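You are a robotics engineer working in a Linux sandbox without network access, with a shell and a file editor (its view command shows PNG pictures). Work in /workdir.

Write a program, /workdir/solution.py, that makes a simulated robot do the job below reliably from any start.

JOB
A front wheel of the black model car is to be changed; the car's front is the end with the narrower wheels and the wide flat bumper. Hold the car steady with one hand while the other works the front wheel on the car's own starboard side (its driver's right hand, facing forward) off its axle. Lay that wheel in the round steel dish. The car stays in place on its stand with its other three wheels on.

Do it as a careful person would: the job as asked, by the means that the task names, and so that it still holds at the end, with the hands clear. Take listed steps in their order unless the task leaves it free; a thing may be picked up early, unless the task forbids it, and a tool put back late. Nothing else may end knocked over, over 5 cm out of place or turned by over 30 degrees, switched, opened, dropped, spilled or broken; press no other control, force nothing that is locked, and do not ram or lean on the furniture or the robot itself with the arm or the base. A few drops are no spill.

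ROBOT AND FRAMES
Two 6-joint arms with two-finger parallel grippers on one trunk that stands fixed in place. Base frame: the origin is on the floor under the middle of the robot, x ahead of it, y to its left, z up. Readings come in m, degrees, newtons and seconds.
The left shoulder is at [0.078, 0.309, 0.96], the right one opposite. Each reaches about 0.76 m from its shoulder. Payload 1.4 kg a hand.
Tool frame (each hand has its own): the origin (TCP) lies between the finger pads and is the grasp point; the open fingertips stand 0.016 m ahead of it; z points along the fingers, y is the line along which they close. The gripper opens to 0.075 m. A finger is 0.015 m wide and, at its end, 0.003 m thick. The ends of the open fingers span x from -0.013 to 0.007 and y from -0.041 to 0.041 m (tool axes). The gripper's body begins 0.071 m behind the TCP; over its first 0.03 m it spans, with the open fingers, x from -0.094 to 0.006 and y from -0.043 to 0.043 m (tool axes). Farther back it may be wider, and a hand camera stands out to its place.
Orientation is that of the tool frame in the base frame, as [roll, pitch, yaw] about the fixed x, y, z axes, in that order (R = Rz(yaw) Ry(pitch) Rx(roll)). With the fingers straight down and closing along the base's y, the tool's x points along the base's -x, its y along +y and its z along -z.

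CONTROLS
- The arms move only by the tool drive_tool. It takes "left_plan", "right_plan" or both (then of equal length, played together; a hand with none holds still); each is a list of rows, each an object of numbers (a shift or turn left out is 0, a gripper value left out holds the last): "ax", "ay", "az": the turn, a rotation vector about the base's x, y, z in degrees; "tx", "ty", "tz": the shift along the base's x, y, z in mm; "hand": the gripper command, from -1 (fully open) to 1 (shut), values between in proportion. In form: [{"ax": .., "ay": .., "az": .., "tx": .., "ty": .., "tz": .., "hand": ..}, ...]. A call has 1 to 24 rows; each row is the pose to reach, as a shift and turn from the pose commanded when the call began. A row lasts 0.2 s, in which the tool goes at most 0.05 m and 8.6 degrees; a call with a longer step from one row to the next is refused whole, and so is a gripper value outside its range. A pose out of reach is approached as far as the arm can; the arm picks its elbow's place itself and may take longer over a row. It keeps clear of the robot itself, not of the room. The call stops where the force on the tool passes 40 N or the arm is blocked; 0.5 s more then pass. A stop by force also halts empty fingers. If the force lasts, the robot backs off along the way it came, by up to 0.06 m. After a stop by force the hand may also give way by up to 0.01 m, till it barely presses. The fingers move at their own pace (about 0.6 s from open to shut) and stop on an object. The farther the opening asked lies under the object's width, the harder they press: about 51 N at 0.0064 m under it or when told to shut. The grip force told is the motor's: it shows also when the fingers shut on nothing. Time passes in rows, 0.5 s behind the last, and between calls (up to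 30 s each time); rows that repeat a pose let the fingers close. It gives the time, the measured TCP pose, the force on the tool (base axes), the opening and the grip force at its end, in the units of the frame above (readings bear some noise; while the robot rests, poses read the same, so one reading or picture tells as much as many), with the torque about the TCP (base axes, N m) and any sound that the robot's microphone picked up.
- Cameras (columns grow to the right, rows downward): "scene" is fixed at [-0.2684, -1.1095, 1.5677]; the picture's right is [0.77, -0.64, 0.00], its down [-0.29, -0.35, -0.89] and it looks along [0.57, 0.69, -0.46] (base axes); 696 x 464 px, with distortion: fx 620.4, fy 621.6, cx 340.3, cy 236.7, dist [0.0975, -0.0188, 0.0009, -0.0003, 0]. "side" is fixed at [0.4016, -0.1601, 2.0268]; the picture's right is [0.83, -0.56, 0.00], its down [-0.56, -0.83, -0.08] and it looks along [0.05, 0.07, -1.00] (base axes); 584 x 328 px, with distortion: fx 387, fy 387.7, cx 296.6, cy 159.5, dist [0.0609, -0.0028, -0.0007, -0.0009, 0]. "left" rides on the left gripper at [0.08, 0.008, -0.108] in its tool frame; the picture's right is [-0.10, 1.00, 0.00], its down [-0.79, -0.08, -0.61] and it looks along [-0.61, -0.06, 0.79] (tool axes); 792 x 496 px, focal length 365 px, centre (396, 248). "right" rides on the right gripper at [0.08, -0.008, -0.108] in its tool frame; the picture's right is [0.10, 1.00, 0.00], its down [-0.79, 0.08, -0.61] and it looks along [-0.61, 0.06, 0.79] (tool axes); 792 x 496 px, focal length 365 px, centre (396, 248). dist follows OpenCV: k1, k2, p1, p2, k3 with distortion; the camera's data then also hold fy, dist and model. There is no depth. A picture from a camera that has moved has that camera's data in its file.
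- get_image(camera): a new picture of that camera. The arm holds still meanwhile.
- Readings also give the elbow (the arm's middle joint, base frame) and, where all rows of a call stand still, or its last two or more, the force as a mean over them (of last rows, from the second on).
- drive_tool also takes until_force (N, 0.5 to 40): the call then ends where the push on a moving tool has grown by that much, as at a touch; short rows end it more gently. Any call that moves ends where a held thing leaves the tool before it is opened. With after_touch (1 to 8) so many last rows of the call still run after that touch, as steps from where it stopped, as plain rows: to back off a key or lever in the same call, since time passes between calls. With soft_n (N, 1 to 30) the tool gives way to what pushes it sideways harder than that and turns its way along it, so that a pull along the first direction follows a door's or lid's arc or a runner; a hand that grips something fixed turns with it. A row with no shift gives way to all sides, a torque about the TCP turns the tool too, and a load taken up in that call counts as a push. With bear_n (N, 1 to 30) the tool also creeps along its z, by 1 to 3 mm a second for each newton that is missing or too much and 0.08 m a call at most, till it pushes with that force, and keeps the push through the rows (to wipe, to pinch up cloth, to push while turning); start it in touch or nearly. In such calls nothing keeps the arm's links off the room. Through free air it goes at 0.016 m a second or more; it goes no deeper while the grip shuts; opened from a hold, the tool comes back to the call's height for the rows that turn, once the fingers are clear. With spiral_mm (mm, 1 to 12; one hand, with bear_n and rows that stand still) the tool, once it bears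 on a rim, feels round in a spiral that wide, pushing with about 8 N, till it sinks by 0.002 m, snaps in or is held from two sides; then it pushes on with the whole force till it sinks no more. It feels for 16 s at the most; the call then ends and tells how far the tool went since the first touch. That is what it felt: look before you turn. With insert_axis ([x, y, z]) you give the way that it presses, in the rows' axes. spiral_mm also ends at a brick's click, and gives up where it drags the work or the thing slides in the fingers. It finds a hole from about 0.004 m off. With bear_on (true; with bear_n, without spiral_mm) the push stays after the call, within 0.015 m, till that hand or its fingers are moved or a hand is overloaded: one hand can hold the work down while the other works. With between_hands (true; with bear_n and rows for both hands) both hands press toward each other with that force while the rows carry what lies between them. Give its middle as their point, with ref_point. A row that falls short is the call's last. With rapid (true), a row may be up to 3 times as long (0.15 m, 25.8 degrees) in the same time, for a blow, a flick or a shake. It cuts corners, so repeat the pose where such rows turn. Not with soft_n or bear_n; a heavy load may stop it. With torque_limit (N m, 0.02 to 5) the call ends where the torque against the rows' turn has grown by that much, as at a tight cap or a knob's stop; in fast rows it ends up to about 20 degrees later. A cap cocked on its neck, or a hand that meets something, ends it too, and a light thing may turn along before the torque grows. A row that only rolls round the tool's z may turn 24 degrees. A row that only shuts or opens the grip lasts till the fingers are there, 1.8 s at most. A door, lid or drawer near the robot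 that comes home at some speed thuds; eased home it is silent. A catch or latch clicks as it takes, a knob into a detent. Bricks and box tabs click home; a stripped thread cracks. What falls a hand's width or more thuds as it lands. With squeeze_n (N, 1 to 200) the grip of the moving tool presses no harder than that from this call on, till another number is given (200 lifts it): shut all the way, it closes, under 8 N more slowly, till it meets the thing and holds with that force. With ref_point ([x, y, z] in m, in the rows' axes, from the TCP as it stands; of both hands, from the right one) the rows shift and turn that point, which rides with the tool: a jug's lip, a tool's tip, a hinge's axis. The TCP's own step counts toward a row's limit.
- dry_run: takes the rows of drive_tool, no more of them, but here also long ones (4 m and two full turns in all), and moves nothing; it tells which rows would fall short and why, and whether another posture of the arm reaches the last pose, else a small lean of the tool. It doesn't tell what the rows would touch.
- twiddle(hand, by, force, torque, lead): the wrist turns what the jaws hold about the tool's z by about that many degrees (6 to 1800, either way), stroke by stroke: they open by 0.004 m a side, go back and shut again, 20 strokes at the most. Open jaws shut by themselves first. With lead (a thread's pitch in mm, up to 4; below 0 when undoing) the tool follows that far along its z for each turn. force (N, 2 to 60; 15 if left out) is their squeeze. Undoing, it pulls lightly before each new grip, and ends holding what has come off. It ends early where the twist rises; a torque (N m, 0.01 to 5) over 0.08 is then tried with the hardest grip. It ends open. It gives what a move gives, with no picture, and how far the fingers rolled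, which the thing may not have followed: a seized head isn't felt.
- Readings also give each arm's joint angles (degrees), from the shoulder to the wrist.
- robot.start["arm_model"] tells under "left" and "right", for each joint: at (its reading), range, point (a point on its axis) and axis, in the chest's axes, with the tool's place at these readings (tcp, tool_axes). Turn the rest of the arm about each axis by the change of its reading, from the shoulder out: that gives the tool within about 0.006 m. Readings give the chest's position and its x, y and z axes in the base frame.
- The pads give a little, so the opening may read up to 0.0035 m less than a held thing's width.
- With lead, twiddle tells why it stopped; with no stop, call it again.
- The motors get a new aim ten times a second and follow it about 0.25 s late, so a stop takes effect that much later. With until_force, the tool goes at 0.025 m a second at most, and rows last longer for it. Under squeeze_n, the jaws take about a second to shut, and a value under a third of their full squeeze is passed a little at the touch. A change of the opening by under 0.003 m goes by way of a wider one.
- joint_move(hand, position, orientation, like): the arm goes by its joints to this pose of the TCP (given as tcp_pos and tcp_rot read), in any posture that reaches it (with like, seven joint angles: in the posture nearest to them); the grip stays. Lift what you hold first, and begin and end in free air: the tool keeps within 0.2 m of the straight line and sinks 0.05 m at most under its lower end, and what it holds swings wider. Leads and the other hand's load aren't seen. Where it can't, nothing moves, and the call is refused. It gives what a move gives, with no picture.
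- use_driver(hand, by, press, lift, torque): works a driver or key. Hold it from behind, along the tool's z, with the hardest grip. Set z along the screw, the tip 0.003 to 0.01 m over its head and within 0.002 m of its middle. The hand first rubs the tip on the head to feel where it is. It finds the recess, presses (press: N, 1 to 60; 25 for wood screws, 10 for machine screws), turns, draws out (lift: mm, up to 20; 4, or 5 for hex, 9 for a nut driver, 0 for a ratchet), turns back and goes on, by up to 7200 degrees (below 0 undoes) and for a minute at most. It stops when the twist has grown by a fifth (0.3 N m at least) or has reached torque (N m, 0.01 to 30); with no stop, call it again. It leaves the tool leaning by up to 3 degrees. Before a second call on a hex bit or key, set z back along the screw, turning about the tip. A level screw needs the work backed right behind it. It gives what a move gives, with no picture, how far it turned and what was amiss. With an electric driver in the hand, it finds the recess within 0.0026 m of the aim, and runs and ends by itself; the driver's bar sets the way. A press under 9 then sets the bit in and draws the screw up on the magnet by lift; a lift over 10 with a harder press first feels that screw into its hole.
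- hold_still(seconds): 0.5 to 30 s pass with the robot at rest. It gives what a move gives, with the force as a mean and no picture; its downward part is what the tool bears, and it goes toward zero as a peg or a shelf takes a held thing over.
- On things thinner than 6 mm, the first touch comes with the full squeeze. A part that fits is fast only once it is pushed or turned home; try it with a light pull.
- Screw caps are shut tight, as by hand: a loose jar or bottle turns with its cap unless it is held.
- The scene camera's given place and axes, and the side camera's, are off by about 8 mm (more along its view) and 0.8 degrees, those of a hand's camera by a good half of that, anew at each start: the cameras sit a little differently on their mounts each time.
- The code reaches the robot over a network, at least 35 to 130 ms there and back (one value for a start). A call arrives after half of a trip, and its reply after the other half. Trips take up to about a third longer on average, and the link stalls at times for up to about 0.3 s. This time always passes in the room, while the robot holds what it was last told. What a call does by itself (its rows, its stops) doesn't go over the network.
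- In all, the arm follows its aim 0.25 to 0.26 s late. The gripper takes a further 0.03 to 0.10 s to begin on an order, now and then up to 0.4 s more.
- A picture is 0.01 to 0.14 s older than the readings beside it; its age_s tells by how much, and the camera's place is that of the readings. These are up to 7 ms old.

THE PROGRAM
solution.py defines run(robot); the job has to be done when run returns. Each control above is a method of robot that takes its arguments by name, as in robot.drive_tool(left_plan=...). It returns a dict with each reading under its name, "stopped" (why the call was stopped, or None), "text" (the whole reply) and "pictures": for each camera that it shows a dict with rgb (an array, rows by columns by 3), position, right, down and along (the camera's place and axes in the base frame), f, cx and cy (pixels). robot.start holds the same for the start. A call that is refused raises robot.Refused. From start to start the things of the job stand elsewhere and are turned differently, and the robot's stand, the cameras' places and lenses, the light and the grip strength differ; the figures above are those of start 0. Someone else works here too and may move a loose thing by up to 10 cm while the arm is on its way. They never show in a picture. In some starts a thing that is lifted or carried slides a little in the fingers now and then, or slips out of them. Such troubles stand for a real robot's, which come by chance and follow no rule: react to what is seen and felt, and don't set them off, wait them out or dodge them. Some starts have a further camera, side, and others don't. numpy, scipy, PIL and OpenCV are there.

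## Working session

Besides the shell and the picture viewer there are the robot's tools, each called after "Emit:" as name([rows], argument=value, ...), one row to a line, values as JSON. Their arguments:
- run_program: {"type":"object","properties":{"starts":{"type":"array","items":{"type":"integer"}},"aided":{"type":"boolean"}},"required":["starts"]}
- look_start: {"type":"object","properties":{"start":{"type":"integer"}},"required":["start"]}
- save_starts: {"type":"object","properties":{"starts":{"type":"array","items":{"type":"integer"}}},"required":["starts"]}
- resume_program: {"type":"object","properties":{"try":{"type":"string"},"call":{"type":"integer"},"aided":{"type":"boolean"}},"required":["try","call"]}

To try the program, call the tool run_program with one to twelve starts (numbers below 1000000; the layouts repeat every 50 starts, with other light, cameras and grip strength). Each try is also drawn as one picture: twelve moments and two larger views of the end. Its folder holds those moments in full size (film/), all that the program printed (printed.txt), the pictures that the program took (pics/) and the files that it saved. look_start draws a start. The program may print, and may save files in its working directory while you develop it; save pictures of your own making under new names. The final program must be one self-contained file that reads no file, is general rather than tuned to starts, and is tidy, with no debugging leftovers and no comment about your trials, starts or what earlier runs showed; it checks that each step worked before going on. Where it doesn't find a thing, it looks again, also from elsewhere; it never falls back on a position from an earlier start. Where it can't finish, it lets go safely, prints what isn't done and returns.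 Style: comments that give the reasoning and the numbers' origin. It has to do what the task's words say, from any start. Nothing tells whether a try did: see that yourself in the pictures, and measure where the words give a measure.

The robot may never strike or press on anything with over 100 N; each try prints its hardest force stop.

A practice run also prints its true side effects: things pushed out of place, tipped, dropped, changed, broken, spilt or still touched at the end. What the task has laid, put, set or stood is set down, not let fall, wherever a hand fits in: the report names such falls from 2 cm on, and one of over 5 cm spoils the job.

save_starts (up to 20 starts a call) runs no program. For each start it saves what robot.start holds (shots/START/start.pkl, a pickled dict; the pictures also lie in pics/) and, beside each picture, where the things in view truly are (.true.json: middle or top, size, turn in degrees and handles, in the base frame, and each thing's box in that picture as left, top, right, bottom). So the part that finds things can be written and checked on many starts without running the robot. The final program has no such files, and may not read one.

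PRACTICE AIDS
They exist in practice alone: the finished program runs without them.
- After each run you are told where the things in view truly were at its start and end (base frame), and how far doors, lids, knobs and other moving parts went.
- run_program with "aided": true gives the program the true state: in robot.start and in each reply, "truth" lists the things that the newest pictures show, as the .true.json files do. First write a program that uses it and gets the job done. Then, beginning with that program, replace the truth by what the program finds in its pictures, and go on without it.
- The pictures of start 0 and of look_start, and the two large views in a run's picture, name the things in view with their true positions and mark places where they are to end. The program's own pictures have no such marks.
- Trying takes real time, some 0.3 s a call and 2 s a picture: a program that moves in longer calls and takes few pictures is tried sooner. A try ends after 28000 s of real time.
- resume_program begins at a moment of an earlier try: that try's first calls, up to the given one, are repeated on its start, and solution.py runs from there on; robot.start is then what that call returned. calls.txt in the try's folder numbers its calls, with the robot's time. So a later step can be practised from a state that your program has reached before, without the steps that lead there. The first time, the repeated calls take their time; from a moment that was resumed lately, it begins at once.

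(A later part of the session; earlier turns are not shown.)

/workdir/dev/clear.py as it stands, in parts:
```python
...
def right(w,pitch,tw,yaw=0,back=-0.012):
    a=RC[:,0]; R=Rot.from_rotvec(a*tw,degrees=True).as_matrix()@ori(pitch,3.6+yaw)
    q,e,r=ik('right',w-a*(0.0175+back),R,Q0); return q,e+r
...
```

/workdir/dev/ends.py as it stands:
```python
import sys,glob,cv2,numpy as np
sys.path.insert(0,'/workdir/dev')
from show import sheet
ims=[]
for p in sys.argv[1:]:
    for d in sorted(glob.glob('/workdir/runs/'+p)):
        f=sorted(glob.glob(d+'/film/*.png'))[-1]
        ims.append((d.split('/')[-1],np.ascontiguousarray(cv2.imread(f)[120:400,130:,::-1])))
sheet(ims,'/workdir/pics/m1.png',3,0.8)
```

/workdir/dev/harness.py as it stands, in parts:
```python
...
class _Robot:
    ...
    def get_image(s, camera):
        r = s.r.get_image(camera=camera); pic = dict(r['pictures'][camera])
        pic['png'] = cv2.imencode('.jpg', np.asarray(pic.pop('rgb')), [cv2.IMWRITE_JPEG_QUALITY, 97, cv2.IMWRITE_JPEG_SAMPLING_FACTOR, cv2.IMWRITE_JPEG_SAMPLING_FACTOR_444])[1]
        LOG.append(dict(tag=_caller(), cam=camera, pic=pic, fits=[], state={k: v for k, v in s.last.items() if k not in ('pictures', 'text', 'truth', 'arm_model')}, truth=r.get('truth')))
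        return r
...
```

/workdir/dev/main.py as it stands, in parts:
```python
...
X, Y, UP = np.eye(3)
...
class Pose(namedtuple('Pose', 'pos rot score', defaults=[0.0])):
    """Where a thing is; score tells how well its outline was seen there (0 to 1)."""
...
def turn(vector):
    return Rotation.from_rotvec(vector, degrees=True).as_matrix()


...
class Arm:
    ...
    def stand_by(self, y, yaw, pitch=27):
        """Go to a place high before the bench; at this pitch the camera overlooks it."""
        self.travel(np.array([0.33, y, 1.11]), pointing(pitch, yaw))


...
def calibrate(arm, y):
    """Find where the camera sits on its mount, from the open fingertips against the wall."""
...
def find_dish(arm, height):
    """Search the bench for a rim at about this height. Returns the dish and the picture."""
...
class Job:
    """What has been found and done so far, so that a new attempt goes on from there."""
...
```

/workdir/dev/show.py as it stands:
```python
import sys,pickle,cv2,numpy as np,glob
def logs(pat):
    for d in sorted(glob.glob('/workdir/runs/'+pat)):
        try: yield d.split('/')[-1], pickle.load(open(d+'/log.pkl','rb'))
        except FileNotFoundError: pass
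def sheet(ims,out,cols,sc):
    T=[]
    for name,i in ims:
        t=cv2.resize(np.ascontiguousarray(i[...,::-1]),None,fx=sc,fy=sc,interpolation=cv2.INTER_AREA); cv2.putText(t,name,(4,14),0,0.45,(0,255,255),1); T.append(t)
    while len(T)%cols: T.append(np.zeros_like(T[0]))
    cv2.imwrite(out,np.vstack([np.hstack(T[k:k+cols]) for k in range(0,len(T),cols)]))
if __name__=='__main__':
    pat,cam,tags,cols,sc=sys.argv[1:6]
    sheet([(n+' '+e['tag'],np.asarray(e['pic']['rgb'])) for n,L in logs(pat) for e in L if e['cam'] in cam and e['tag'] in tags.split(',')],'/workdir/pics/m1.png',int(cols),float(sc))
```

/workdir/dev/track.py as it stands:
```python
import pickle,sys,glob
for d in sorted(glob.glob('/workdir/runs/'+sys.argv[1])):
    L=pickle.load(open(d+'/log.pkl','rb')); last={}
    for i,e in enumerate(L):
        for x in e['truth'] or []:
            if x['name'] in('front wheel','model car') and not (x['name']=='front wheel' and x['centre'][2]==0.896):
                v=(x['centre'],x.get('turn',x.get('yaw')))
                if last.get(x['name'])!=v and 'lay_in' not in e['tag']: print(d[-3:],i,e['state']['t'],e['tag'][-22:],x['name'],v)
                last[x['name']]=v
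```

```bash
cd /workdir && cat > dev/resume_drop.py <<'E'

_init = Job.__init__
class _Bright:
    def darkness(s, p): return -10.0 if p[1] > -0.3 else np.nan
def _init2(self, robot):
    _init(self, robot)
    calibrate(self.right, -0.2)
    self.right.stand_by(-0.1, 25, 33)
    t = robot.get_image('right')['truth']
    car = np.array([x for x in t if x['name'] == 'model car'][0]['centre'])
    self.seat = Pose(car + [-0.106, -0.116, -0.04], turn(UP * 4))
    self.dish, _ = find_dish(self.right, 0.896)
    self.first_view = _Bright()
Job.__init__ = _init2
ATTEMPTS = 4
E
cat dev/main.py dev/harness.py dev/resume_drop.py > solution.py; for r in 062_start401 062_start402 061_start401; do grep " l withdraw/stand_by" runs/$r/notes.txt | head -1 | cut -c1-40; sed -n 52,64p runs/$r/calls.txt | tr '\n' ';'; echo; done
```

```text
73.2 l withdraw/stand_by/travel d[-162, 
52 64.2 s drive_tool;53 65.7 s drive_tool;54 67.5 s drive_tool;55 69.1 s drive_tool;56 70.7 s drive_tool;57 73.2 s drive_tool;58 74.4 s drive_tool;59 77.5 s drive_tool;60 77.6 s get_image;61 79.2 s drive_tool;62 79.3 s get_image;63 87.2 s drive_tool;64 87.2 s get_image;
75.0 l withdraw/stand_by/travel d[-117, 
52 72.0 s drive_tool;53 75.0 s drive_tool;54 76.2 s drive_tool;55 78.8 s drive_tool;56 78.9 s get_image;57 80.7 s drive_tool;58 80.8 s get_image;59 86.6 s drive_tool;60 86.7 s get_image;61 93.5 s drive_tool;62 93.6 s get_image;63 101.2 s drive_tool;64 102.2 s drive_tool;
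77.4 l withdraw/stand_by/travel d[-164, 
52 63.8 s drive_tool;53 66.6 s drive_tool;54 68.4 s drive_tool;55 69.9 s drive_tool;56 71.7 s drive_tool;57 73.1 s drive_tool;58 74.9 s drive_tool;59 77.4 s drive_tool;60 78.5 s drive_tool;61 81.8 s drive_tool;62 81.8 s get_image;63 83.5 s drive_tool;64 83.5 s get_image;
```

Emit:
resume_program(try="062_start401", call=60, aided=true)

```text
start 401: the program ran to its end; ended at 202 s after 77 calls; force stops 0; side effects: none; picture: runs/064_start401/film.png
truly, at the start (base frame, m): model car middle [0.584, 0.119, 0.936], turned -90.0 degrees; right front axle middle [0.472, 0.003, 0.896], turned to -0.0 degrees (shut 0.0, open 360.0); steel parts dish middle [0.559, -0.386, 0.871], turned -175.0 degrees; front wheel middle [0.478, 0.003, 0.896], turned -86.0 degrees; right steering knuckle middle [0.484, 0.003, 0.896], turned to 0.0 degrees (shut -14.0, open 14.0); pliers middle [0.496, -0.127, 0.857], turned -153.0 degrees; body clip middle [0.531, -0.046, 0.914], turned -65.0 degrees; pliers handle middle [0.489, -0.158, 0.858], turned to 0.0 degrees (shut 0.0, open 32.0); right body post middle [0.535, -0.045, 0.909], turned to -0.0 degrees (shut -90.0, open 90.0); red battery lead middle [0.494, 0.079, 0.908]; black battery lead middle [0.5, 0.079, 0.909]; right front battery strap middle [0.499, 0.09, 0.895], turned -90.0 degrees; right battery plug middle [0.494, 0.11, 0.907], turned 3.0 degrees; rear wheel middle [0.462, 0.294, 0.901], turned -86.0 degrees; pack A connector middle [0.493, 0.134, 0.907], turned to -0.0 degrees (shut 0.0, open 40.0); battery pack middle [0.488, 0.148, 0.9], turned -87.0 degrees
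truly, at the end (base frame, m): model car middle [0.585, 0.119, 0.936], turned -89.0 degrees; right front axle middle [0.474, 0.001, 0.896], turned to 13.2 degrees (shut 0.0, open 360.0); steel parts dish middle [0.559, -0.386, 0.871], turned -175.0 degrees; pack A connector middle [0.494, 0.133, 0.907], turned to -0.0 degrees (shut 0.0, open 40.0); right battery plug middle [0.495, 0.108, 0.907], turned 4.0 degrees; right rear battery strap middle [0.493, 0.181, 0.896], turned -89.0 degrees; red battery lead middle [0.496, 0.077, 0.908]; black battery lead middle [0.502, 0.077, 0.909]; battery pack middle [0.489, 0.147, 0.9], turned -86.0 degrees; right front battery strap middle [0.5, 0.088, 0.895], turned -89.0 degrees; rear wheel middle [0.462, 0.292, 0.901], turned -86.0 degrees; pinion gear middle [0.524, 0.217, 0.91], turned to 76.5 degrees (shut 0.0, open 360.0); spur gear middle [0.518, 0.25, 0.906], turned to -26.5 degrees (shut 0.0, open 360.0); right steering knuckle middle [0.486, 0.002, 0.896], turned to -1.1 degrees (shut -14.0, open 14.0); cooling fan middle [0.573, 0.135, 0.916], turned to 0.0 degrees (shut 0.0, open 360.0); front wheel middle [0.554, -0.382, 0.881], turned -36.0 degrees
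truly, parts that move: right front axle turns from 0 (shut) to 360 (open) degrees: -0 at the start, -0 to 13.4 on the way, 13.2 at the end; right steering knuckle turns from -14 (shut) to 14 (open) degrees: 0 at the start, -1.1 to 0 on the way, -1.1 at the end; pliers handle turns from 0 (shut) to 32 (open) degrees: 0 at the start, 0 to 0.1 on the way, 0 at the end; right body post turns from -90 (shut) to 90 (open) degrees: -0 at the start, -0 to -0 on the way, 0 at the end; pack A connector turns from 0 (shut) to 40 (open) degrees: -0 at the start, -0 to -0 on the way, -0 at the end; pinion gear turns from 0 (shut) to 360 (open) degrees: -0 at the start, -0 to 76.5 on the way, 76.5 at the end; spur gear turns from 0 (shut) to 360 (open) degrees: 0 at the start, -26.5 to 0 on the way, -26.5 at the end; cooling fan turns from 0 (shut) to 360 (open) degrees: 0 at the start, 0 to 0 on the way, 0 at the end
Setback: the wheel lay too near the bumper.
The starboard front wheel is off the car and lies in the dish.
```

Emit:
resume_program(try="062_start402", call=56, aided=true)

```text
start 402: the program ran to its end; ended at 193 s after 80 calls; force stops 0; side effects: none; picture: runs/065_start402/film.png
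truly, at the start (base frame, m): model car middle [0.534, 0.019, 0.936], turned -90.0 degrees; right front axle middle [0.422, -0.097, 0.896], turned to -0.0 degrees (shut 0.0, open 360.0); steel parts dish middle [0.513, -0.467, 0.871], turned -146.0 degrees; front wheel middle [0.428, -0.097, 0.896], turned -86.0 degrees; rear wheel middle [0.412, 0.194, 0.901], turned -86.0 degrees; pliers middle [0.446, -0.227, 0.857], turned -153.0 degrees; right rear battery strap middle [0.443, 0.083, 0.896], turned -90.0 degrees; body clip middle [0.481, -0.146, 0.914], turned -65.0 degrees; pack A connector middle [0.443, 0.034, 0.907], turned to -0.0 degrees (shut 0.0, open 40.0); right body post middle [0.485, -0.145, 0.909], turned to -0.0 degrees (shut -90.0, open 90.0); right battery plug middle [0.444, 0.01, 0.907], turned 3.0 degrees; battery pack middle [0.438, 0.048, 0.9], turned -87.0 degrees; pliers handle middle [0.439, -0.258, 0.858], turned to 0.0 degrees (shut 0.0, open 32.0); pinion gear middle [0.473, 0.118, 0.91], turned to -0.0 degrees (shut 0.0, open 360.0); spur gear middle [0.468, 0.151, 0.906], turned to 0.0 degrees (shut 0.0, open 360.0); red battery lead middle [0.444, -0.021, 0.908]
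truly, at the end (base frame, m): model car middle [0.535, 0.019, 0.936], turned -90.0 degrees; right front axle middle [0.424, -0.099, 0.896], turned to -0.2 degrees (shut 0.0, open 360.0); steel parts dish middle [0.513, -0.467, 0.871], turned -146.0 degrees; rear wheel middle [0.412, 0.193, 0.901], turned -86.0 degrees; spur gear middle [0.468, 0.15, 0.906], turned to 0.3 degrees (shut 0.0, open 360.0); pinion gear middle [0.474, 0.117, 0.91], turned to -0.9 degrees (shut 0.0, open 360.0); right rear battery strap middle [0.444, 0.081, 0.896], turned -90.0 degrees; pack A connector middle [0.444, 0.033, 0.907], turned to -0.0 degrees (shut 0.0, open 40.0); battery pack middle [0.439, 0.047, 0.9], turned -86.0 degrees; right battery plug middle [0.445, 0.008, 0.907], turned 4.0 degrees; front wheel middle [0.51, -0.468, 0.881], turned 124.0 degrees; red battery lead middle [0.445, -0.022, 0.907]; right front battery strap middle [0.45, -0.011, 0.895], turned -90.0 degrees; cooling fan middle [0.523, 0.035, 0.916], turned to -0.0 degrees (shut 0.0, open 360.0); pliers handle middle [0.438, -0.258, 0.858], turned to -0.0 degrees (shut 0.0, open 32.0); pliers middle [0.446, -0.227, 0.857], turned -153.0 degrees
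truly, parts that move: right front axle turns from 0 (shut) to 360 (open) degrees: -0 at the start, -0.2 to -0 on the way, -0.2 at the end; pack A connector turns from 0 (shut) to 40 (open) degrees: -0 at the start, -0 to -0 on the way, -0 at the end; right body post turns from -90 (shut) to 90 (open) degrees: -0 at the start, -0 to -0 on the way, -0 at the end; pliers handle turns from 0 (shut) to 32 (open) degrees: 0 at the start, 0 to 0 on the way, -0 at the end; pinion gear turns from 0 (shut) to 360 (open) degrees: -0 at the start, -0.9 to -0 on the way, -0.9 at the end; spur gear turns from 0 (shut) to 360 (open) degrees: 0 at the start, 0 to 0.3 on the way, 0.3 at the end; cooling fan turns from 0 (shut) to 360 (open) degrees: 0 at the start, 0 to 0 on the way, -0 at the end; left body post turns from -90 (shut) to 90 (open) degrees: -0 at the start, -0 to -0 on the way, 0 at the end
Setback: the wheel lay too near the bumper.
The starboard front wheel is off the car and lies in the dish.
```

Emit:
resume_program(try="061_start401", call=62, aided=true)

```text
start 401: the program ran to its end; ended at 232 s after 76 calls; force stops 0; side effects: none; picture: runs/066_start401/film.png
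truly, at the start (base frame, m): model car middle [0.584, 0.119, 0.936], turned -90.0 degrees; right front axle middle [0.472, 0.003, 0.896], turned to -0.0 degrees (shut 0.0, open 360.0); steel parts dish middle [0.559, -0.386, 0.871], turned -175.0 degrees; front wheel middle [0.478, 0.003, 0.896], turned -86.0 degrees; right steering knuckle middle [0.484, 0.003, 0.896], turned to 0.0 degrees (shut -14.0, open 14.0); pliers middle [0.496, -0.127, 0.857], turned -153.0 degrees; body clip middle [0.531, -0.046, 0.914], turned -65.0 degrees; pliers handle middle [0.489, -0.158, 0.858], turned to 0.0 degrees (shut 0.0, open 32.0); right body post middle [0.535, -0.045, 0.909], turned to -0.0 degrees (shut -90.0, open 90.0); red battery lead middle [0.494, 0.079, 0.908]; black battery lead middle [0.5, 0.079, 0.909]; right front battery strap middle [0.499, 0.09, 0.895], turned -90.0 degrees; right battery plug middle [0.494, 0.11, 0.907], turned 3.0 degrees; rear wheel middle [0.462, 0.294, 0.901], turned -86.0 degrees; pack A connector middle [0.493, 0.134, 0.907], turned to -0.0 degrees (shut 0.0, open 40.0); battery pack middle [0.488, 0.148, 0.9], turned -87.0 degrees
truly, at the end (base frame, m): model car middle [0.585, 0.119, 0.936], turned -90.0 degrees; right front axle middle [0.473, 0.001, 0.896], turned to 13.6 degrees (shut 0.0, open 360.0); steel parts dish middle [0.559, -0.386, 0.871], turned -175.0 degrees; pack A connector middle [0.493, 0.133, 0.907], turned to -0.0 degrees (shut 0.0, open 40.0); right battery plug middle [0.495, 0.108, 0.907], turned 4.0 degrees; right rear battery strap middle [0.493, 0.181, 0.896], turned -90.0 degrees; red battery lead middle [0.495, 0.078, 0.908]; black battery lead middle [0.501, 0.078, 0.909]; battery pack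 middle [0.489, 0.147, 0.9], turned -86.0 degrees; right front battery strap middle [0.499, 0.089, 0.895], turned -90.0 degrees; rear wheel middle [0.462, 0.293, 0.901], turned -86.0 degrees; pinion gear middle [0.524, 0.217, 0.91], turned to 78.3 degrees (shut 0.0, open 360.0); spur gear middle [0.518, 0.25, 0.906], turned to -27.1 degrees (shut 0.0, open 360.0); right steering knuckle middle [0.485, 0.002, 0.896], turned to -0.4 degrees (shut -14.0, open 14.0); front wheel middle [0.55, -0.371, 0.881], turned -91.0 degrees; cooling fan middle [0.573, 0.135, 0.916], turned to 0.0 degrees (shut 0.0, open 360.0)
truly, parts that move: right front axle turns from 0 (shut) to 360 (open) degrees: -0 at the start, -0 to 13.9 on the way, 13.6 at the end; right steering knuckle turns from -14 (shut) to 14 (open) degrees: 0 at the start, -0.4 to 0 on the way, -0.4 at the end; pliers handle turns from 0 (shut) to 32 (open) degrees: 0 at the start, 0 to 0 on the way, 0 at the end; right body post turns from -90 (shut) to 90 (open) degrees: -0 at the start, -0 to -0 on the way, 0 at the end; pack A connector turns from 0 (shut) to 40 (open) degrees: -0 at the start, -0 to -0 on the way, -0 at the end; pinion gear turns from 0 (shut) to 360 (open) degrees: -0 at the start, -0 to 78.3 on the way, 78.3 at the end; spur gear turns from 0 (shut) to 360 (open) degrees: 0 at the start, -27.1 to 0 on the way, -27.1 at the end; cooling fan turns from 0 (shut) to 360 (open) degrees: 0 at the start, 0 to 0 on the way, 0 at the end
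Setback: the wheel lay too near the bumper.
The starboard front wheel is off the car and lies in the dish.
```

```bash
cd /workdir && python dev/track.py '06[456]_*' | cut -c1-110; grep -h "drag_wheel" runs/06[456]_*/notes.txt | cut -c1-130 | head -24
```

```text
401 0 80.9 _init2/calibrate model car ([0.585, 0.119, 0.936], -90.0)
401 5 98.2 pick_up/look_past_car front wheel ([0.576, -0.122, 0.875], -56.0)
401 9 135.6 pick_up/look_past_car front wheel ([0.57, -0.137, 0.874], -56.0)
401 14 172.9 ck_up/grip_wheel/sight front wheel ([0.572, -0.136, 0.874], -55.0)
401 15 179.1 ck_up/grip_wheel/sight model car ([0.585, 0.119, 0.936], -89.0)
401 15 179.1 ck_up/grip_wheel/sight front wheel ([0.572, -0.14, 0.874], -42.0)
402 0 82.2 _init2/calibrate model car ([0.535, 0.019, 0.936], -90.0)
402 5 97.8 pick_up/look_past_car front wheel ([0.666, -0.216, 0.867], 146.0)
402 9 133.2 pick_up/look_past_car front wheel ([0.655, -0.262, 0.867], 147.0)
402 13 162.0 ck_up/grip_wheel/sight front wheel ([0.656, -0.259, 0.867], 147.0)
401 0 85.1 _init2/calibrate model car ([0.585, 0.119, 0.936], -90.0)
401 5 102.6 pick_up/look_past_car front wheel ([0.601, -0.115, 0.874], -117.0)
401 9 141.2 pick_up/look_past_car front wheel ([0.59, -0.15, 0.889], -129.0)
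401 18 209.1 ck_up/grip_wheel/sight front wheel ([0.592, -0.15, 0.889], -129.0)
113.1 r pick_up/drag_wheel/grip d[0, 0, 0] -> [0.5582, -0.1324, 0.9598] F[-3.3, -0.8, -0.4] w0.0000 q[16, 45, 0, 48, 62, 89, 34] 
115.2 r pick_up/drag_wheel/travel d[13, 15, -11] -> [0.571, -0.1179, 0.9496] F[-1.9, -1.0, 0.1] w0.0000 q[20, 50, 0, 42, 60, 90, 0
117.2 r pick_up/drag_wheel/travel d[1, 1, -31] -> [0.5722, -0.1156, 0.9103] F[14.1, 3.8, 3.4] w0.0000 q[20, 50, 0, 50, 53, 90, 0] 
119.3 r pick_up/drag_wheel/nudge d[-16, -61, 0] -> [0.5553, -0.1754, 0.9081] F[6.3, 2.1, 1.4] w0.0000 q[14, 40, 0, 68, 46, 88, -6]
120.7 r pick_up/drag_wheel/back_out/travel d[8, 0, 72] -> [0.5645, -0.1749, 0.9919] F[-10.7, -2.6, -4.1] w0.0000 q[14, 41, 0, 48, 
122.3 r pick_up/drag_wheel/grip d[0, 0, 0] -> [0.5638, -0.1757, 0.9885] F[-3.8, 0.2, -1.2] w0.0749 q[13, 41, 0, 49, 61, 87, -6] 
111.7 r pick_up/drag_wheel/grip d[0, 0, 0] -> [0.6287, -0.2196, 0.9329] F[-7.2, -1.4, -1.7] w0.0000 q[8, 44, 0, 60, 36, 90, -3] 
113.4 r pick_up/drag_wheel/travel d[36, 6, -20] -> [0.664, -0.2123, 0.9146] F[-10.1, -1.7, -2.7] w0.0000 q[8, 57, 0, 42, 42, 90, 0
115.6 r pick_up/drag_wheel/travel d[0, -2, -31] -> [0.6659, -0.2135, 0.8875] F[0.7, 0.2, 1.7] w0.0000 q[8, 57, 0, 47, 36, 90, 0] 
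117.6 r pick_up/drag_wheel/nudge d[-16, -61, 0] -> [0.6523, -0.2657, 0.8769] F[9.8, 1.8, 0.6] w0.0000 q[2, 52, 0, 60, 30, 85, -4] 
119.1 r pick_up/drag_wheel/back_out/travel d[6, -8, 69] -> [0.6554, -0.2816, 0.9533] F[-14.5, 0.3, -4.0] w0.0000 q[1, 52, 0, 42, 4
121.6 r pick_up/drag_wheel/grip d[0, 0, 0] -> [0.6552, -0.2806, 0.9536] F[0.0, 0.3, 0.0] w0.0748 q[1, 52, 0, 42, 47, 86, -5] 
120.0 r pick_up/drag_wheel/grip d[0, 0, 0] -> [0.5656, -0.124, 0.9587] F[5.6, 1.2, 1.4] w0.0000 q[15, 42, 0, 56, 54, 88, 43] 
122.4 r pick_up/drag_wheel/travel d[36, 8, -22] -> [0.6033, -0.1187, 0.9493] F[1.4, 0.6, 1.3] w0.0000 q[18, 51, 0, 41, 53, 89, 0] 
124.9 r pick_up/drag_wheel/travel d[-2, 3, -42] -> [0.6029, -0.1142, 0.9069] F[10.0, 3.4, 2.8] w0.0000 q[19, 52, 0, 50, 46, 90, 0]
126.8 r pick_up/drag_wheel/nudge d[-16, -61, 0] -> [0.5859, -0.1751, 0.8959] F[8.5, 3.0, 1.5] w0.0000 q[13, 43, 0, 67, 38, 87, -5]
128.3 r pick_up/drag_wheel/back_out/travel d[8, 1, 73] -> [0.5935, -0.1734, 0.981] F[-9.4, -1.2, -3.5] w0.0000 q[13, 43, 0, 48, 54
130.0 r pick_up/drag_wheel/grip d[0, 0, 0] -> [0.5927, -0.1739, 0.9785] F[-4.9, -0.1, -2.0] w0.0749 q[13, 44, 0, 49, 54, 87, -5] 
```

```bash
cd /workdir && awk 'length>100' dev/main.py; cp dev/main.py solution.py; grep -n -i "truth\|open(\|pickle\|imwrite\|\.save" solution.py; wc -l solution.py; python dev/ends.py '054_*'
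```

```text
913 solution.py
```

```bash
cd /workdir && sed -n 1,460p solution.py
```

```text
"""Take the starboard front wheel off the model car and lay it in the steel dish.

The left hand presses the car onto its stand while the right hand grips the tyre
across its diameter, pulls it off along the axle and lays it flat in the dish.

The arms' readings are off by up to a few centimetres, differently in each posture,
and the open jaws clear the tyre by only 3 mm a side. So each hand finds its target
with its own camera, and again at every step as it closes in: camera and fingers
share the error, which then cancels.

Units are metres, degrees and newtons.
"""
import itertools
from collections import namedtuple

import cv2
import numpy as np
from scipy import ndimage
from scipy.optimize import least_squares
from scipy.spatial.transform import Rotation


class Setback(Exception):
    """A step did not work; the text says how."""


# ------------------------------------------------------------------ geometry

X, Y, UP = np.eye(3)
ORIGIN = np.zeros(3)


class Pose(namedtuple('Pose', 'pos rot score', defaults=[0.0])):
    """Where a thing is; score tells how well its outline was seen there (0 to 1)."""

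    def at(self, points):
        """The thing's own points in the outer frame."""
        return self.pos + np.asarray(points) @ self.rot.T

    def carry(self, inner):
        """A pose that is given in this frame, in the outer frame."""
        return Pose(self.at(inner.pos), self.rot @ inner.rot)

    def relate(self, outer):
        """A pose that is given in the outer frame, in this frame."""
        return Pose((outer.pos - self.pos) @ self.rot, self.rot.T @ outer.rot)


def turn(vector):
    return Rotation.from_rotvec(vector, degrees=True).as_matrix()


def rotvec(rot):
    return Rotation.from_matrix(rot).as_rotvec(degrees=True)


def heading(vector):
    return np.degrees(np.arctan2(vector[1], vector[0]))


def level_distance(one, other):
    return np.linalg.norm((one.pos - other.pos)[:2])


def pointing(pitch, yaw=0.0, roll=0.0):
    """A tool raised from straight down by pitch, toward yaw, and rolled about its fingers."""
    return turn(UP * yaw) @ turn(Y * (180 - pitch)) @ turn(UP * roll)


def box(xs, ys, zs):
    return np.array(list(itertools.product(xs, ys, zs)), float)


def rings(radius, *xs):
    """Circles round the x axis; two of them span a cylinder."""
    angles = np.linspace(0, 2 * np.pi, 48, endpoint=False)
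    return np.array([(x, radius * np.cos(a), radius * np.sin(a)) for x in xs for a in angles])


# -------------------------------------------------------------------- models
# A model is a list of convex parts: (corner points, tint, probes along the outline).
# A tint weighs log red, green and blue such that the part exceeds its surroundings
# by 1 or more. Only differences across an outline count, so exposure and colour cast
# drop out. The sizes are the things' own, measured in pictures from several sides.

BLACK = np.float32([-2, 0, 0])  # bench, floor and wall are all rich in red
GREEN = np.float32([-2, 2, 0])
ORANGE = np.float32([2, 0, -2])
STEEL = np.float32([0, -3, 3])  # grey on a yellow bench

# A front wheel, x along the axle and inboard. Off the ground, light shows through its spokes.
WHEEL_RADIUS, WHEEL_HALF = 0.0345, 0.0175
TYRE = rings(WHEEL_RADIUS, -WHEEL_HALF, WHEEL_HALF)
LOOSE_WHEEL = [(TYRE, BLACK, 90)]
WHEEL = LOOSE_WHEEL + [(rings(0.023, -0.016), -BLACK, 60)]
LYING = [turn(Y * 90)]
STANDING = [turn(UP * yaw) for yaw in range(0, 180, 45)]
LEANING = [turn(UP * yaw) @ turn(Y * 45) for yaw in range(0, 360, 60)]

# The car, from the middle of its starboard front wheel: x to port, y aft, z up.
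# The bumper and the narrow and wide wheels tell which end is which.
STRAPS = np.array([[0.0295, 0.085, 0.019], [0.0295, 0.178, 0.019]])
STRAP = np.vstack([box((-0.0245, 0.0245), (-0.008, 0.008), (0,)),
                   box((-0.0325,), (-0.008, 0.008), (-0.014,))])
SLEEVE = np.vstack([box((0.065,), (0.053, 0.059), (0.022, 0.032)),
                    box((0.091,), (0.054, 0.060), (0.026, 0.036))])
BUMPER = box((-0.0165, 0.2195), (-0.09, -0.054), (-0.015,))
PORT_HOLLOW = rings(0.0257, 0.175) + [0, 0.008, 0.017]
REAR_TYRE = rings(0.036, -0.032, 0.032) + [0.004, 0.291, 0.005]
NOSE = [(PORT_HOLLOW, BLACK, 25), (STRAP + STRAPS[0], GREEN, 30), (SLEEVE, ORANGE, 30),
        (TYRE, BLACK, 50)]
CAR = NOSE + [(STRAP + STRAPS[1], GREEN, 30), (REAR_TYRE, BLACK, 50), (BUMPER, STEEL, 30)]
# All of the car behind its bumper, down to the bench.
CHASSIS = box((0.01, 0.23), (-0.06, 0.36), (-0.046, 0.03))
# Where to hold: near the line of the pull, and clear of the switch and the leads. It is
# the middle of the 16 mm ledge along the top deck's near edge; farther in, fingertips skid.
DECK = np.array([0.070, 0.029, 0.017])

# The dish, from the middle of its rim.
DISH_RADIUS, DISH_DEPTH, DISH_HEIGHT = 0.073, 0.0285, 0.042
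DISH = [(rings(DISH_RADIUS, 0)[:, ::-1], STEEL, 80)]

# The hand, in the tool frame; the finger is given from its pad outward.
TIP = UP * 0.016
FINGER = np.array([(0.004, -0.001, 0.018), (0.004, 0.003, 0.018),
                   (0.004, 0.025, -0.06), (-0.09, -0.001, -0.06)])
PALM = box((-0.09, 0.004), (-0.06, 0.06), (-0.061, -0.09))
# The middle of a held wheel. The pads widen toward -x, so there the tyre is 13 mm from their
# edge. They overlap it by 25 mm: a firm hold, but too little to wedge between open jaws.
HOLD = np.array([-0.008, 0, 0.008])


def underside(rot):
    """From the middle of a wheel that is turned so, down to its lowest point."""
    upright = abs(rot[2, 0])
    return WHEEL_HALF * upright + WHEEL_RADIUS * np.sqrt(max(0, 1 - upright ** 2))


# -------------------------------------------------------------------- vision

def sample(image, pixels):
    return cv2.remap(image, pixels.astype(np.float32), None, cv2.INTER_LINEAR,
                     borderMode=cv2.BORDER_REPLICATE)


class View:
    """A hand camera's picture, in which models are found by their outlines."""

    def __init__(self, picture, mount):
        axes = np.array([picture['right'], picture['down'], picture['along']], float).T
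        self.axes = Rotation.from_matrix(axes).as_matrix()
        self.pos = np.array(picture['position']) + self.axes @ mount
        self.focal, self.centre = picture['f'], np.array([picture['cx'], picture['cy']])
        # The blur and the added 8 keep the grain in black parts from counting as contrast.
        self.log = np.log(cv2.GaussianBlur(np.float32(picture['rgb']), (0, 0), 0.8) + 8)
        self.clear = np.zeros(self.log.shape[:2], np.float32)
        self.clear[2:-2, 2:-2] = 1

    def project(self, points):
        local = (points - self.pos) @ self.axes
        return local[..., :2] / np.maximum(local[..., 2:], 0.01) * self.focal + self.centre

    def ray(self, pixel):
        return self.axes @ np.r_[(pixel - self.centre) / self.focal, 1]

    def hide(self, points):
        """Ignore what lies behind this solid."""
        cv2.fillConvexPoly(self.clear, cv2.convexHull(np.int32(self.project(points))), 0)

    def darkness(self, point):
        """How dark it is round a point; not a number if that is hidden or out of view."""
        pixel = self.project(point)[None, None]
        if not sample(self.clear, pixel).item():
            return np.nan
        return sample(cv2.blur(self.log @ BLACK, (15, 15)), pixel).item()

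    def outline(self, corners, pose, count):
        """Evenly spaced points on a part's outline, and their outward normals in the picture."""
        pixels = self.project(pose.at(corners))
        hull = cv2.convexHull(np.float32(pixels), returnPoints=False)[:, 0]
        after = np.roll(hull, -1)
        sides = pixels[after] - pixels[hull]
        lengths = np.linalg.norm(sides, axis=1) + 1e-9
        ends = np.cumsum(lengths)
        marks = (np.arange(count) + 0.5) * ends[-1] / count
        i = np.searchsorted(ends, marks)
        rest = ((ends[i] - marks) / lengths[i])[:, None]
        points = corners[hull[i]] * rest + corners[after[i]] * (1 - rest)
        return points, sides[i, ::-1] * [1, -1] / lengths[i, None]

    def match(self, model, pose, moves, gap):
        """For each move (shift, turn) of the pose: the mean contrast between gap pixels
        inside and outside the model's outlines, and the share of them that is in view."""
        pivot = np.mean([corners.mean(0) for corners, _, _ in model], axis=0)
        turns = (turn(moves[:, 3:]) @ pose.rot).transpose(0, 2, 1)
        contrast, seen = [], []
        for corners, tint, count in model:
            points, normals = self.outline(corners, pose, count)
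            pixels = self.project(pose.at(pivot) + moves[:, None, :3] + (points - pivot) @ turns)
            image = cv2.GaussianBlur(self.log @ tint, (0, 0), gap / 2.5)
            step = sample(image, pixels - gap * normals) - sample(image, pixels + gap * normals)
            seen.append(sample(self.clear, pixels))
            contrast.append(np.tanh(step) * seen[-1])
        return np.hstack(contrast).mean(1), np.hstack(seen).mean(1)

    def refine(self, model, pose, shift, angle):
        """Fit a model that is within about shift and angle of the pose. Each round draws
        poses round the best of the last, and looks at a narrower band along the outline."""
        random = np.random.default_rng(0)
        pivot = np.mean([corners.mean(0) for corners, _, _ in model], axis=0)
        spread = np.r_[np.broadcast_to(shift, 3), np.broadcast_to(angle, 3)]
        widest = 0.6 * np.max(shift) * self.focal / np.linalg.norm(pose.at(pivot) - self.pos)
        scatter, drift = np.eye(6), np.zeros(6)
        for gap in np.geomspace(max(widest, 2), 1.5, 12):
            draws = random.multivariate_normal(np.zeros(6), scatter, 500)
            contrast, _ = self.match(model, pose, draws * spread, gap)
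            # A slight pull toward the guess settles what the picture leaves open.
            best = draws[np.argsort(0.01 * ((draws + drift) ** 2).sum(1) - contrast)[:40]]
            scatter = 0.25 * scatter + 0.75 * best.T @ best / len(best)
            drift += best.mean(0)
            move = best.mean(0) * spread
            rot = turn(move[3:]) @ pose.rot
            pose = Pose(pose.at(pivot) + move[:3] - rot @ pivot, rot)
        contrast, seen = self.match(model, pose, np.zeros((1, 6)), 2.5)
        # Up to half of the outline may be hidden without lowering the score.
        return pose._replace(score=contrast[0] / max(seen[0], 0.5))

    def search(self, model, pose, span, angle):
        """Find a model anywhere within span of the pose: refine the likeliest few places."""
        count = 20000
        span = np.broadcast_to(span, 3)
        moves = np.zeros((count, 6))
        moves[:, :3] = np.random.default_rng(0).uniform(-span, span, (count, 3))
        pitch = max(0.005, np.cbrt(np.prod(2 * span) / count))
        gap = 0.6 * pitch * self.focal / np.linalg.norm(pose.pos - self.pos)
        contrast, _ = self.match(model, pose, moves, gap)
        fits = []
        for _ in range(3):
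            shift = moves[contrast.argmax(), :3]
            fits.append(self.refine(model, Pose(pose.pos + shift, pose.rot), pitch, angle))
            contrast[np.linalg.norm(moves[:, :3] - shift, axis=1) < 3 * pitch] = -1
        return likeliest(fits)

    def travelled(self, earlier, point, direction):
        """How far what was at the point in an earlier view has moved along a direction."""
        size = np.array([121, 81])
        patch = cv2.getRectSubPix(earlier.log, size, earlier.project(point))
        corner = cv2.minMaxLoc(cv2.matchTemplate(self.log, patch, cv2.TM_CCOEFF_NORMED))[3]
        per_metre = (self.project(point + direction * 0.01) - self.project(point)) / 0.01
        return (corner + size // 2 - self.project(point)) @ per_metre / (per_metre @ per_metre)


def likeliest(fits):
    return max(fits, key=lambda fit: fit.score, default=Pose(ORIGIN, np.eye(3)))


def spot_car(view):
    """Take each pair of green patches for the battery straps, and fit the whole car to it."""
    green = ndimage.binary_opening(view.log @ GREEN > 0.8, iterations=2)
    labels, _ = ndimage.label(ndimage.binary_closing(green, iterations=3))
    largest = np.argsort(-np.bincount(labels.ravel())[1:])[:4] + 1
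    rays = [view.ray(np.argwhere(labels == label).mean(0)[::-1]) for label in largest]
    rays = [ray / -ray[2] for ray in rays if ray[2] < 0]
    fits = []
    for front, rear in itertools.permutations(rays, 2):
        # Both straps lie at one height, so their known spacing gives the distance.
        drop = np.linalg.norm(STRAPS[1] - STRAPS[0]) / np.linalg.norm(rear - front)
        if 0.12 < drop < 0.5:
            rot = turn(UP * (heading(rear - front) - 90))
            guess = Pose(view.pos + front * drop - rot @ STRAPS[0], rot)
            fits.append(view.refine(CAR, view.refine(CAR, guess, 0.015, (3, 3, 6)), 0.006, 3))
    return likeliest(fits)


def spot_wheel(view, ground, span, ways, angle):
    """The likeliest wheel that rests on a level surface within span of this point,
    turned to within about angle of one of these ways."""
    return likeliest(view.search(LOOSE_WHEEL, Pose(ground + UP * underside(rot), rot), span, angle)
                     for rot in ways)


# ---------------------------------------------------------------------- arms

# N m per radian, from how far each joint gives under a push. The wrist is the soft part.
STIFFNESS = np.array([80.0, 80.0, 80.0, 10.0, 10.0, 10.0])
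OPEN, SHUT = -1, 1


def ramp(change, step):
    """Split a move (shift, turn) into rows; 6 degrees a row keeps under the limit of 8.6."""
    rows = max(1, np.linalg.norm(change[:3]) / step, np.linalg.norm(change[3:]) / 6)
    return np.linspace(0, 1, int(np.ceil(rows)) + 1)[1:, None] * change


def difference(start, end):
    return np.r_[end.pos - start.pos, rotvec(end.rot @ start.rot.T)]


class Arm:
    """One arm with its gripper and camera. Both arms share the newest readings, and the
    leans: for each hand that presses on something, how far its command lies beyond it."""

    def __init__(self, robot, side, readings, leans):
        self.robot, self.side, self.readings, self.leans = robot, side, readings, leans
        model = robot.start['arm_model'][side]
        chest = Pose(np.array(robot.start['chest position']), np.eye(3))
        self.live = [i for i, axis in enumerate(model['axis']) if np.any(axis)]
        axes = np.array(model['axis'], float)[self.live]
        self.axes = axes / np.linalg.norm(axes, axis=1)[:, None]
        self.pivots = chest.at(model['point'])[self.live]
        self.zero = np.array(model['at'])[self.live]
        tool_axes = Rotation.from_matrix(np.transpose(model['tool_axes'])).as_matrix()
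        self.zero_tool = chest.carry(Pose(model['tcp'], tool_axes))
        # The command runs ahead of the soft joints, so plans leave room before the
        # joints' stops, and more before the straight elbow, where the readings go astray.
        self.low, self.high = np.array(model['range'], float)[self.live].T + [[6], [-6]]
        self.low[2] = 40
        self.mount = ORIGIN  # the camera's offset from its given place, in its own axes
        self.held = None     # the wheel's pose in the tool frame while it is gripped
        self.way_out = []    # tool poses that lead back into free air, the nearest last
        self.heard = ''      # the sounds during the last move

    @property
    def tool(self):
        rot = Rotation.from_euler('xyz', self.readings[self.side + '_tcp_rot'], degrees=True)
        return Pose(np.array(self.readings[self.side + '_tcp_pos']), rot.as_matrix())

    @property
    def joints(self):
        return np.array(self.readings[self.side + '_joint angles'])[self.live]

    @property
    def width(self):
        return self.readings[self.side + '_width']

    def bearing(self, point):
        return heading(point - self.pivots[0])

    def tool_at(self, joints):
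        link = Pose(ORIGIN, np.eye(3))
        for pivot, rot in zip(self.pivots, turn(self.axes * (joints - self.zero)[:, None])):
            link = link.carry(Pose(pivot - rot @ pivot, rot))
        return link.carry(self.zero_tool)

    def posture(self, target, rot, point, start, weights=1.0):
        """Joints that put a point of the tool on the target, as near to rot as reach allows."""
        def miss(joints):
            tool = self.tool_at(joints)
            return np.r_[(tool.at(point) - target) * 5000, rotvec(tool.rot @ rot.T) * weights]
        start = np.clip(start, self.low + 1, self.high - 1)
        return least_squares(miss, start, bounds=(self.low, self.high)).x

    def reachable(self, target, rot, point=ORIGIN, weights=1.0):
        return self.tool_at(self.posture(target, rot, point, self.joints, weights)).rot

    def drive(self, changes, **hand):
        """Play rows of (shift, turn), each counted from the present command."""
        rows = [dict(zip(('tx', 'ty', 'tz', 'ax', 'ay', 'az'),
                         np.r_[change[:3] * 1000, change[3:]].tolist()), **hand)
                for change in changes]
        try:
            reply = self.robot.drive_tool(**{self.side + '_plan': rows})
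        except self.robot.Refused as why:
            raise Setback(f'a move of the {self.side} arm was refused: {why}') from why
        self.readings.update(reply)
        self.heard = str(reply.get('heard', ''))
        if reply['stopped']:
            self.leans.clear()  # a stop puts both hands' commands back on their tools
            raise Setback(f'the {self.side} arm was stopped: {reply["stopped"]}')

    def travel(self, target, rot, point=ORIGIN, step=0.03, via=()):
        """Take a point of the tool to the target, straight or by way of some poses. Each
        row is a pose that the arm can reach."""
        tool, joints = self.tool, self.joints
        stations = [Pose(tool.at(point), tool.rot), *via,
                    Pose(target, self.reachable(target, rot, point))]
        path = [Pose(start.pos + change[:3], turn(change[3:]) @ start.rot)
                for start, end in zip(stations, stations[1:])
                for change in ramp(difference(start, end), step)]
        rows = []
        for pose in path[:24]:
            joints = self.posture(pose.pos, pose.rot, point, joints)
            rows.append(difference(tool, self.tool_at(joints)))
        self.drive(rows)
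        if len(path) > 24:
            self.travel(target, rot, point, step)

    def nudge(self, shift):
        self.drive(ramp(np.r_[shift, ORIGIN], 0.01))

    def settle(self, target, rot, tolerance):
        """Travel slowly, then work off what friction has left, short of overshooting.
        The nudges add up to 2 cm at most, so that an obstacle is only pressed lightly."""
        self.travel(target, rot, step=0.012)
        miss, nudges = target - self.tool.pos, []
        while np.linalg.norm(miss) > tolerance and len(nudges) < 4:
            nudges.append(miss * min(0.7, 0.005 / np.linalg.norm(miss)))
            self.nudge(nudges[-1])
            miss = target - self.tool.pos
        if np.linalg.norm(miss) > 0.005:  # more than friction leaves: stop pressing
            self.nudge(-miss - sum(nudges))

    def grip(self, command):
        self.drive(np.zeros((3, 6)), hand=command)

    def press(self, force):
        """Have the fingertips, which rest on something, push with this force: command
        each joint ahead by what it gives under the load. From 0.1 rad (5.7 degrees) on
        the arm may count as blocked, so the force is cut down to stay below that."""
        joints = self.joints
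        levers = np.array([self.tool_at(joints + d).at(TIP) - self.tool_at(joints - d).at(TIP)
                           for d in np.eye(6) / 2]) / np.radians(1)
        give = np.degrees(levers @ force / STIFFNESS)
        give /= max(1, np.abs(give).max() / 5.6)
        lean = difference(self.tool_at(joints), self.tool_at(joints + give))
        self.drive(ramp(lean - self.leans.get(self.side, 0), 0.012))
        self.leans[self.side] = lean

    def back_out(self):
        if self.side in self.leans:
            self.drive(ramp(-self.leans.pop(self.side), 0.012))
        while self.way_out:
            pose = self.way_out.pop()
            self.travel(pose.pos, pose.rot, step=0.02)

    def look(self):
        """A new picture, without what the hand covers."""
        view = View(self.robot.get_image(camera=self.side)['pictures'][self.side], self.mount)
        finger = FINGER + Y * self.width / 2
        for solid in (finger, finger * [1, -1, 1], PALM):
            view.hide(self.tool.at(solid))
        return view

    def stand_by(self, y, yaw, pitch=27):
        """Go to a place high before the bench; at this pitch the camera overlooks it."""
        self.travel(np.array([0.33, y, 1.11]), pointing(pitch, yaw))


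# ------------------------------------------------------------- looking round

# Scores from which a fit is believed. They are lower where black parts lie behind the
# thing, so that less of its outline shows.
CAR_SEEN, WHEEL_SEEN, WHEEL_IN_DISH, WHEEL_IN_HAND = 0.32, 0.38, 0.46, 0.5
DISH_SEEN, LOOSE_WHEEL_SEEN, LOOSE_WHEEL_NEAR = 0.58, 0.5, 0.7

# Places (y, yaw) to look from, in turn: the left arm's for the car, the right's for the dish.
CAR_LOOKOUTS = [(0.16, -12), (0.26, -30), (0.22, 10)]
DISH_LOOKOUTS = [(-0.40, -5), (-0.20, 5), (-0.46, -25), (-0.30, -30)]


def calibrate(arm, y):
    """Find where the camera sits on its mount, from the open fingertips against the wall."""
    arm.grip(OPEN)
    for pitch in (62, 72, 54):
        arm.stand_by(y, 0, pitch)
        view = arm.look()
        grey = np.exp(view.log).mean(2)
        across, misses = [], []
        for tip in arm.tool.at(box((0.003,), (-0.0385, 0.0385), (0.016,))):
            corner = np.int32(view.project(tip)) - 50
```

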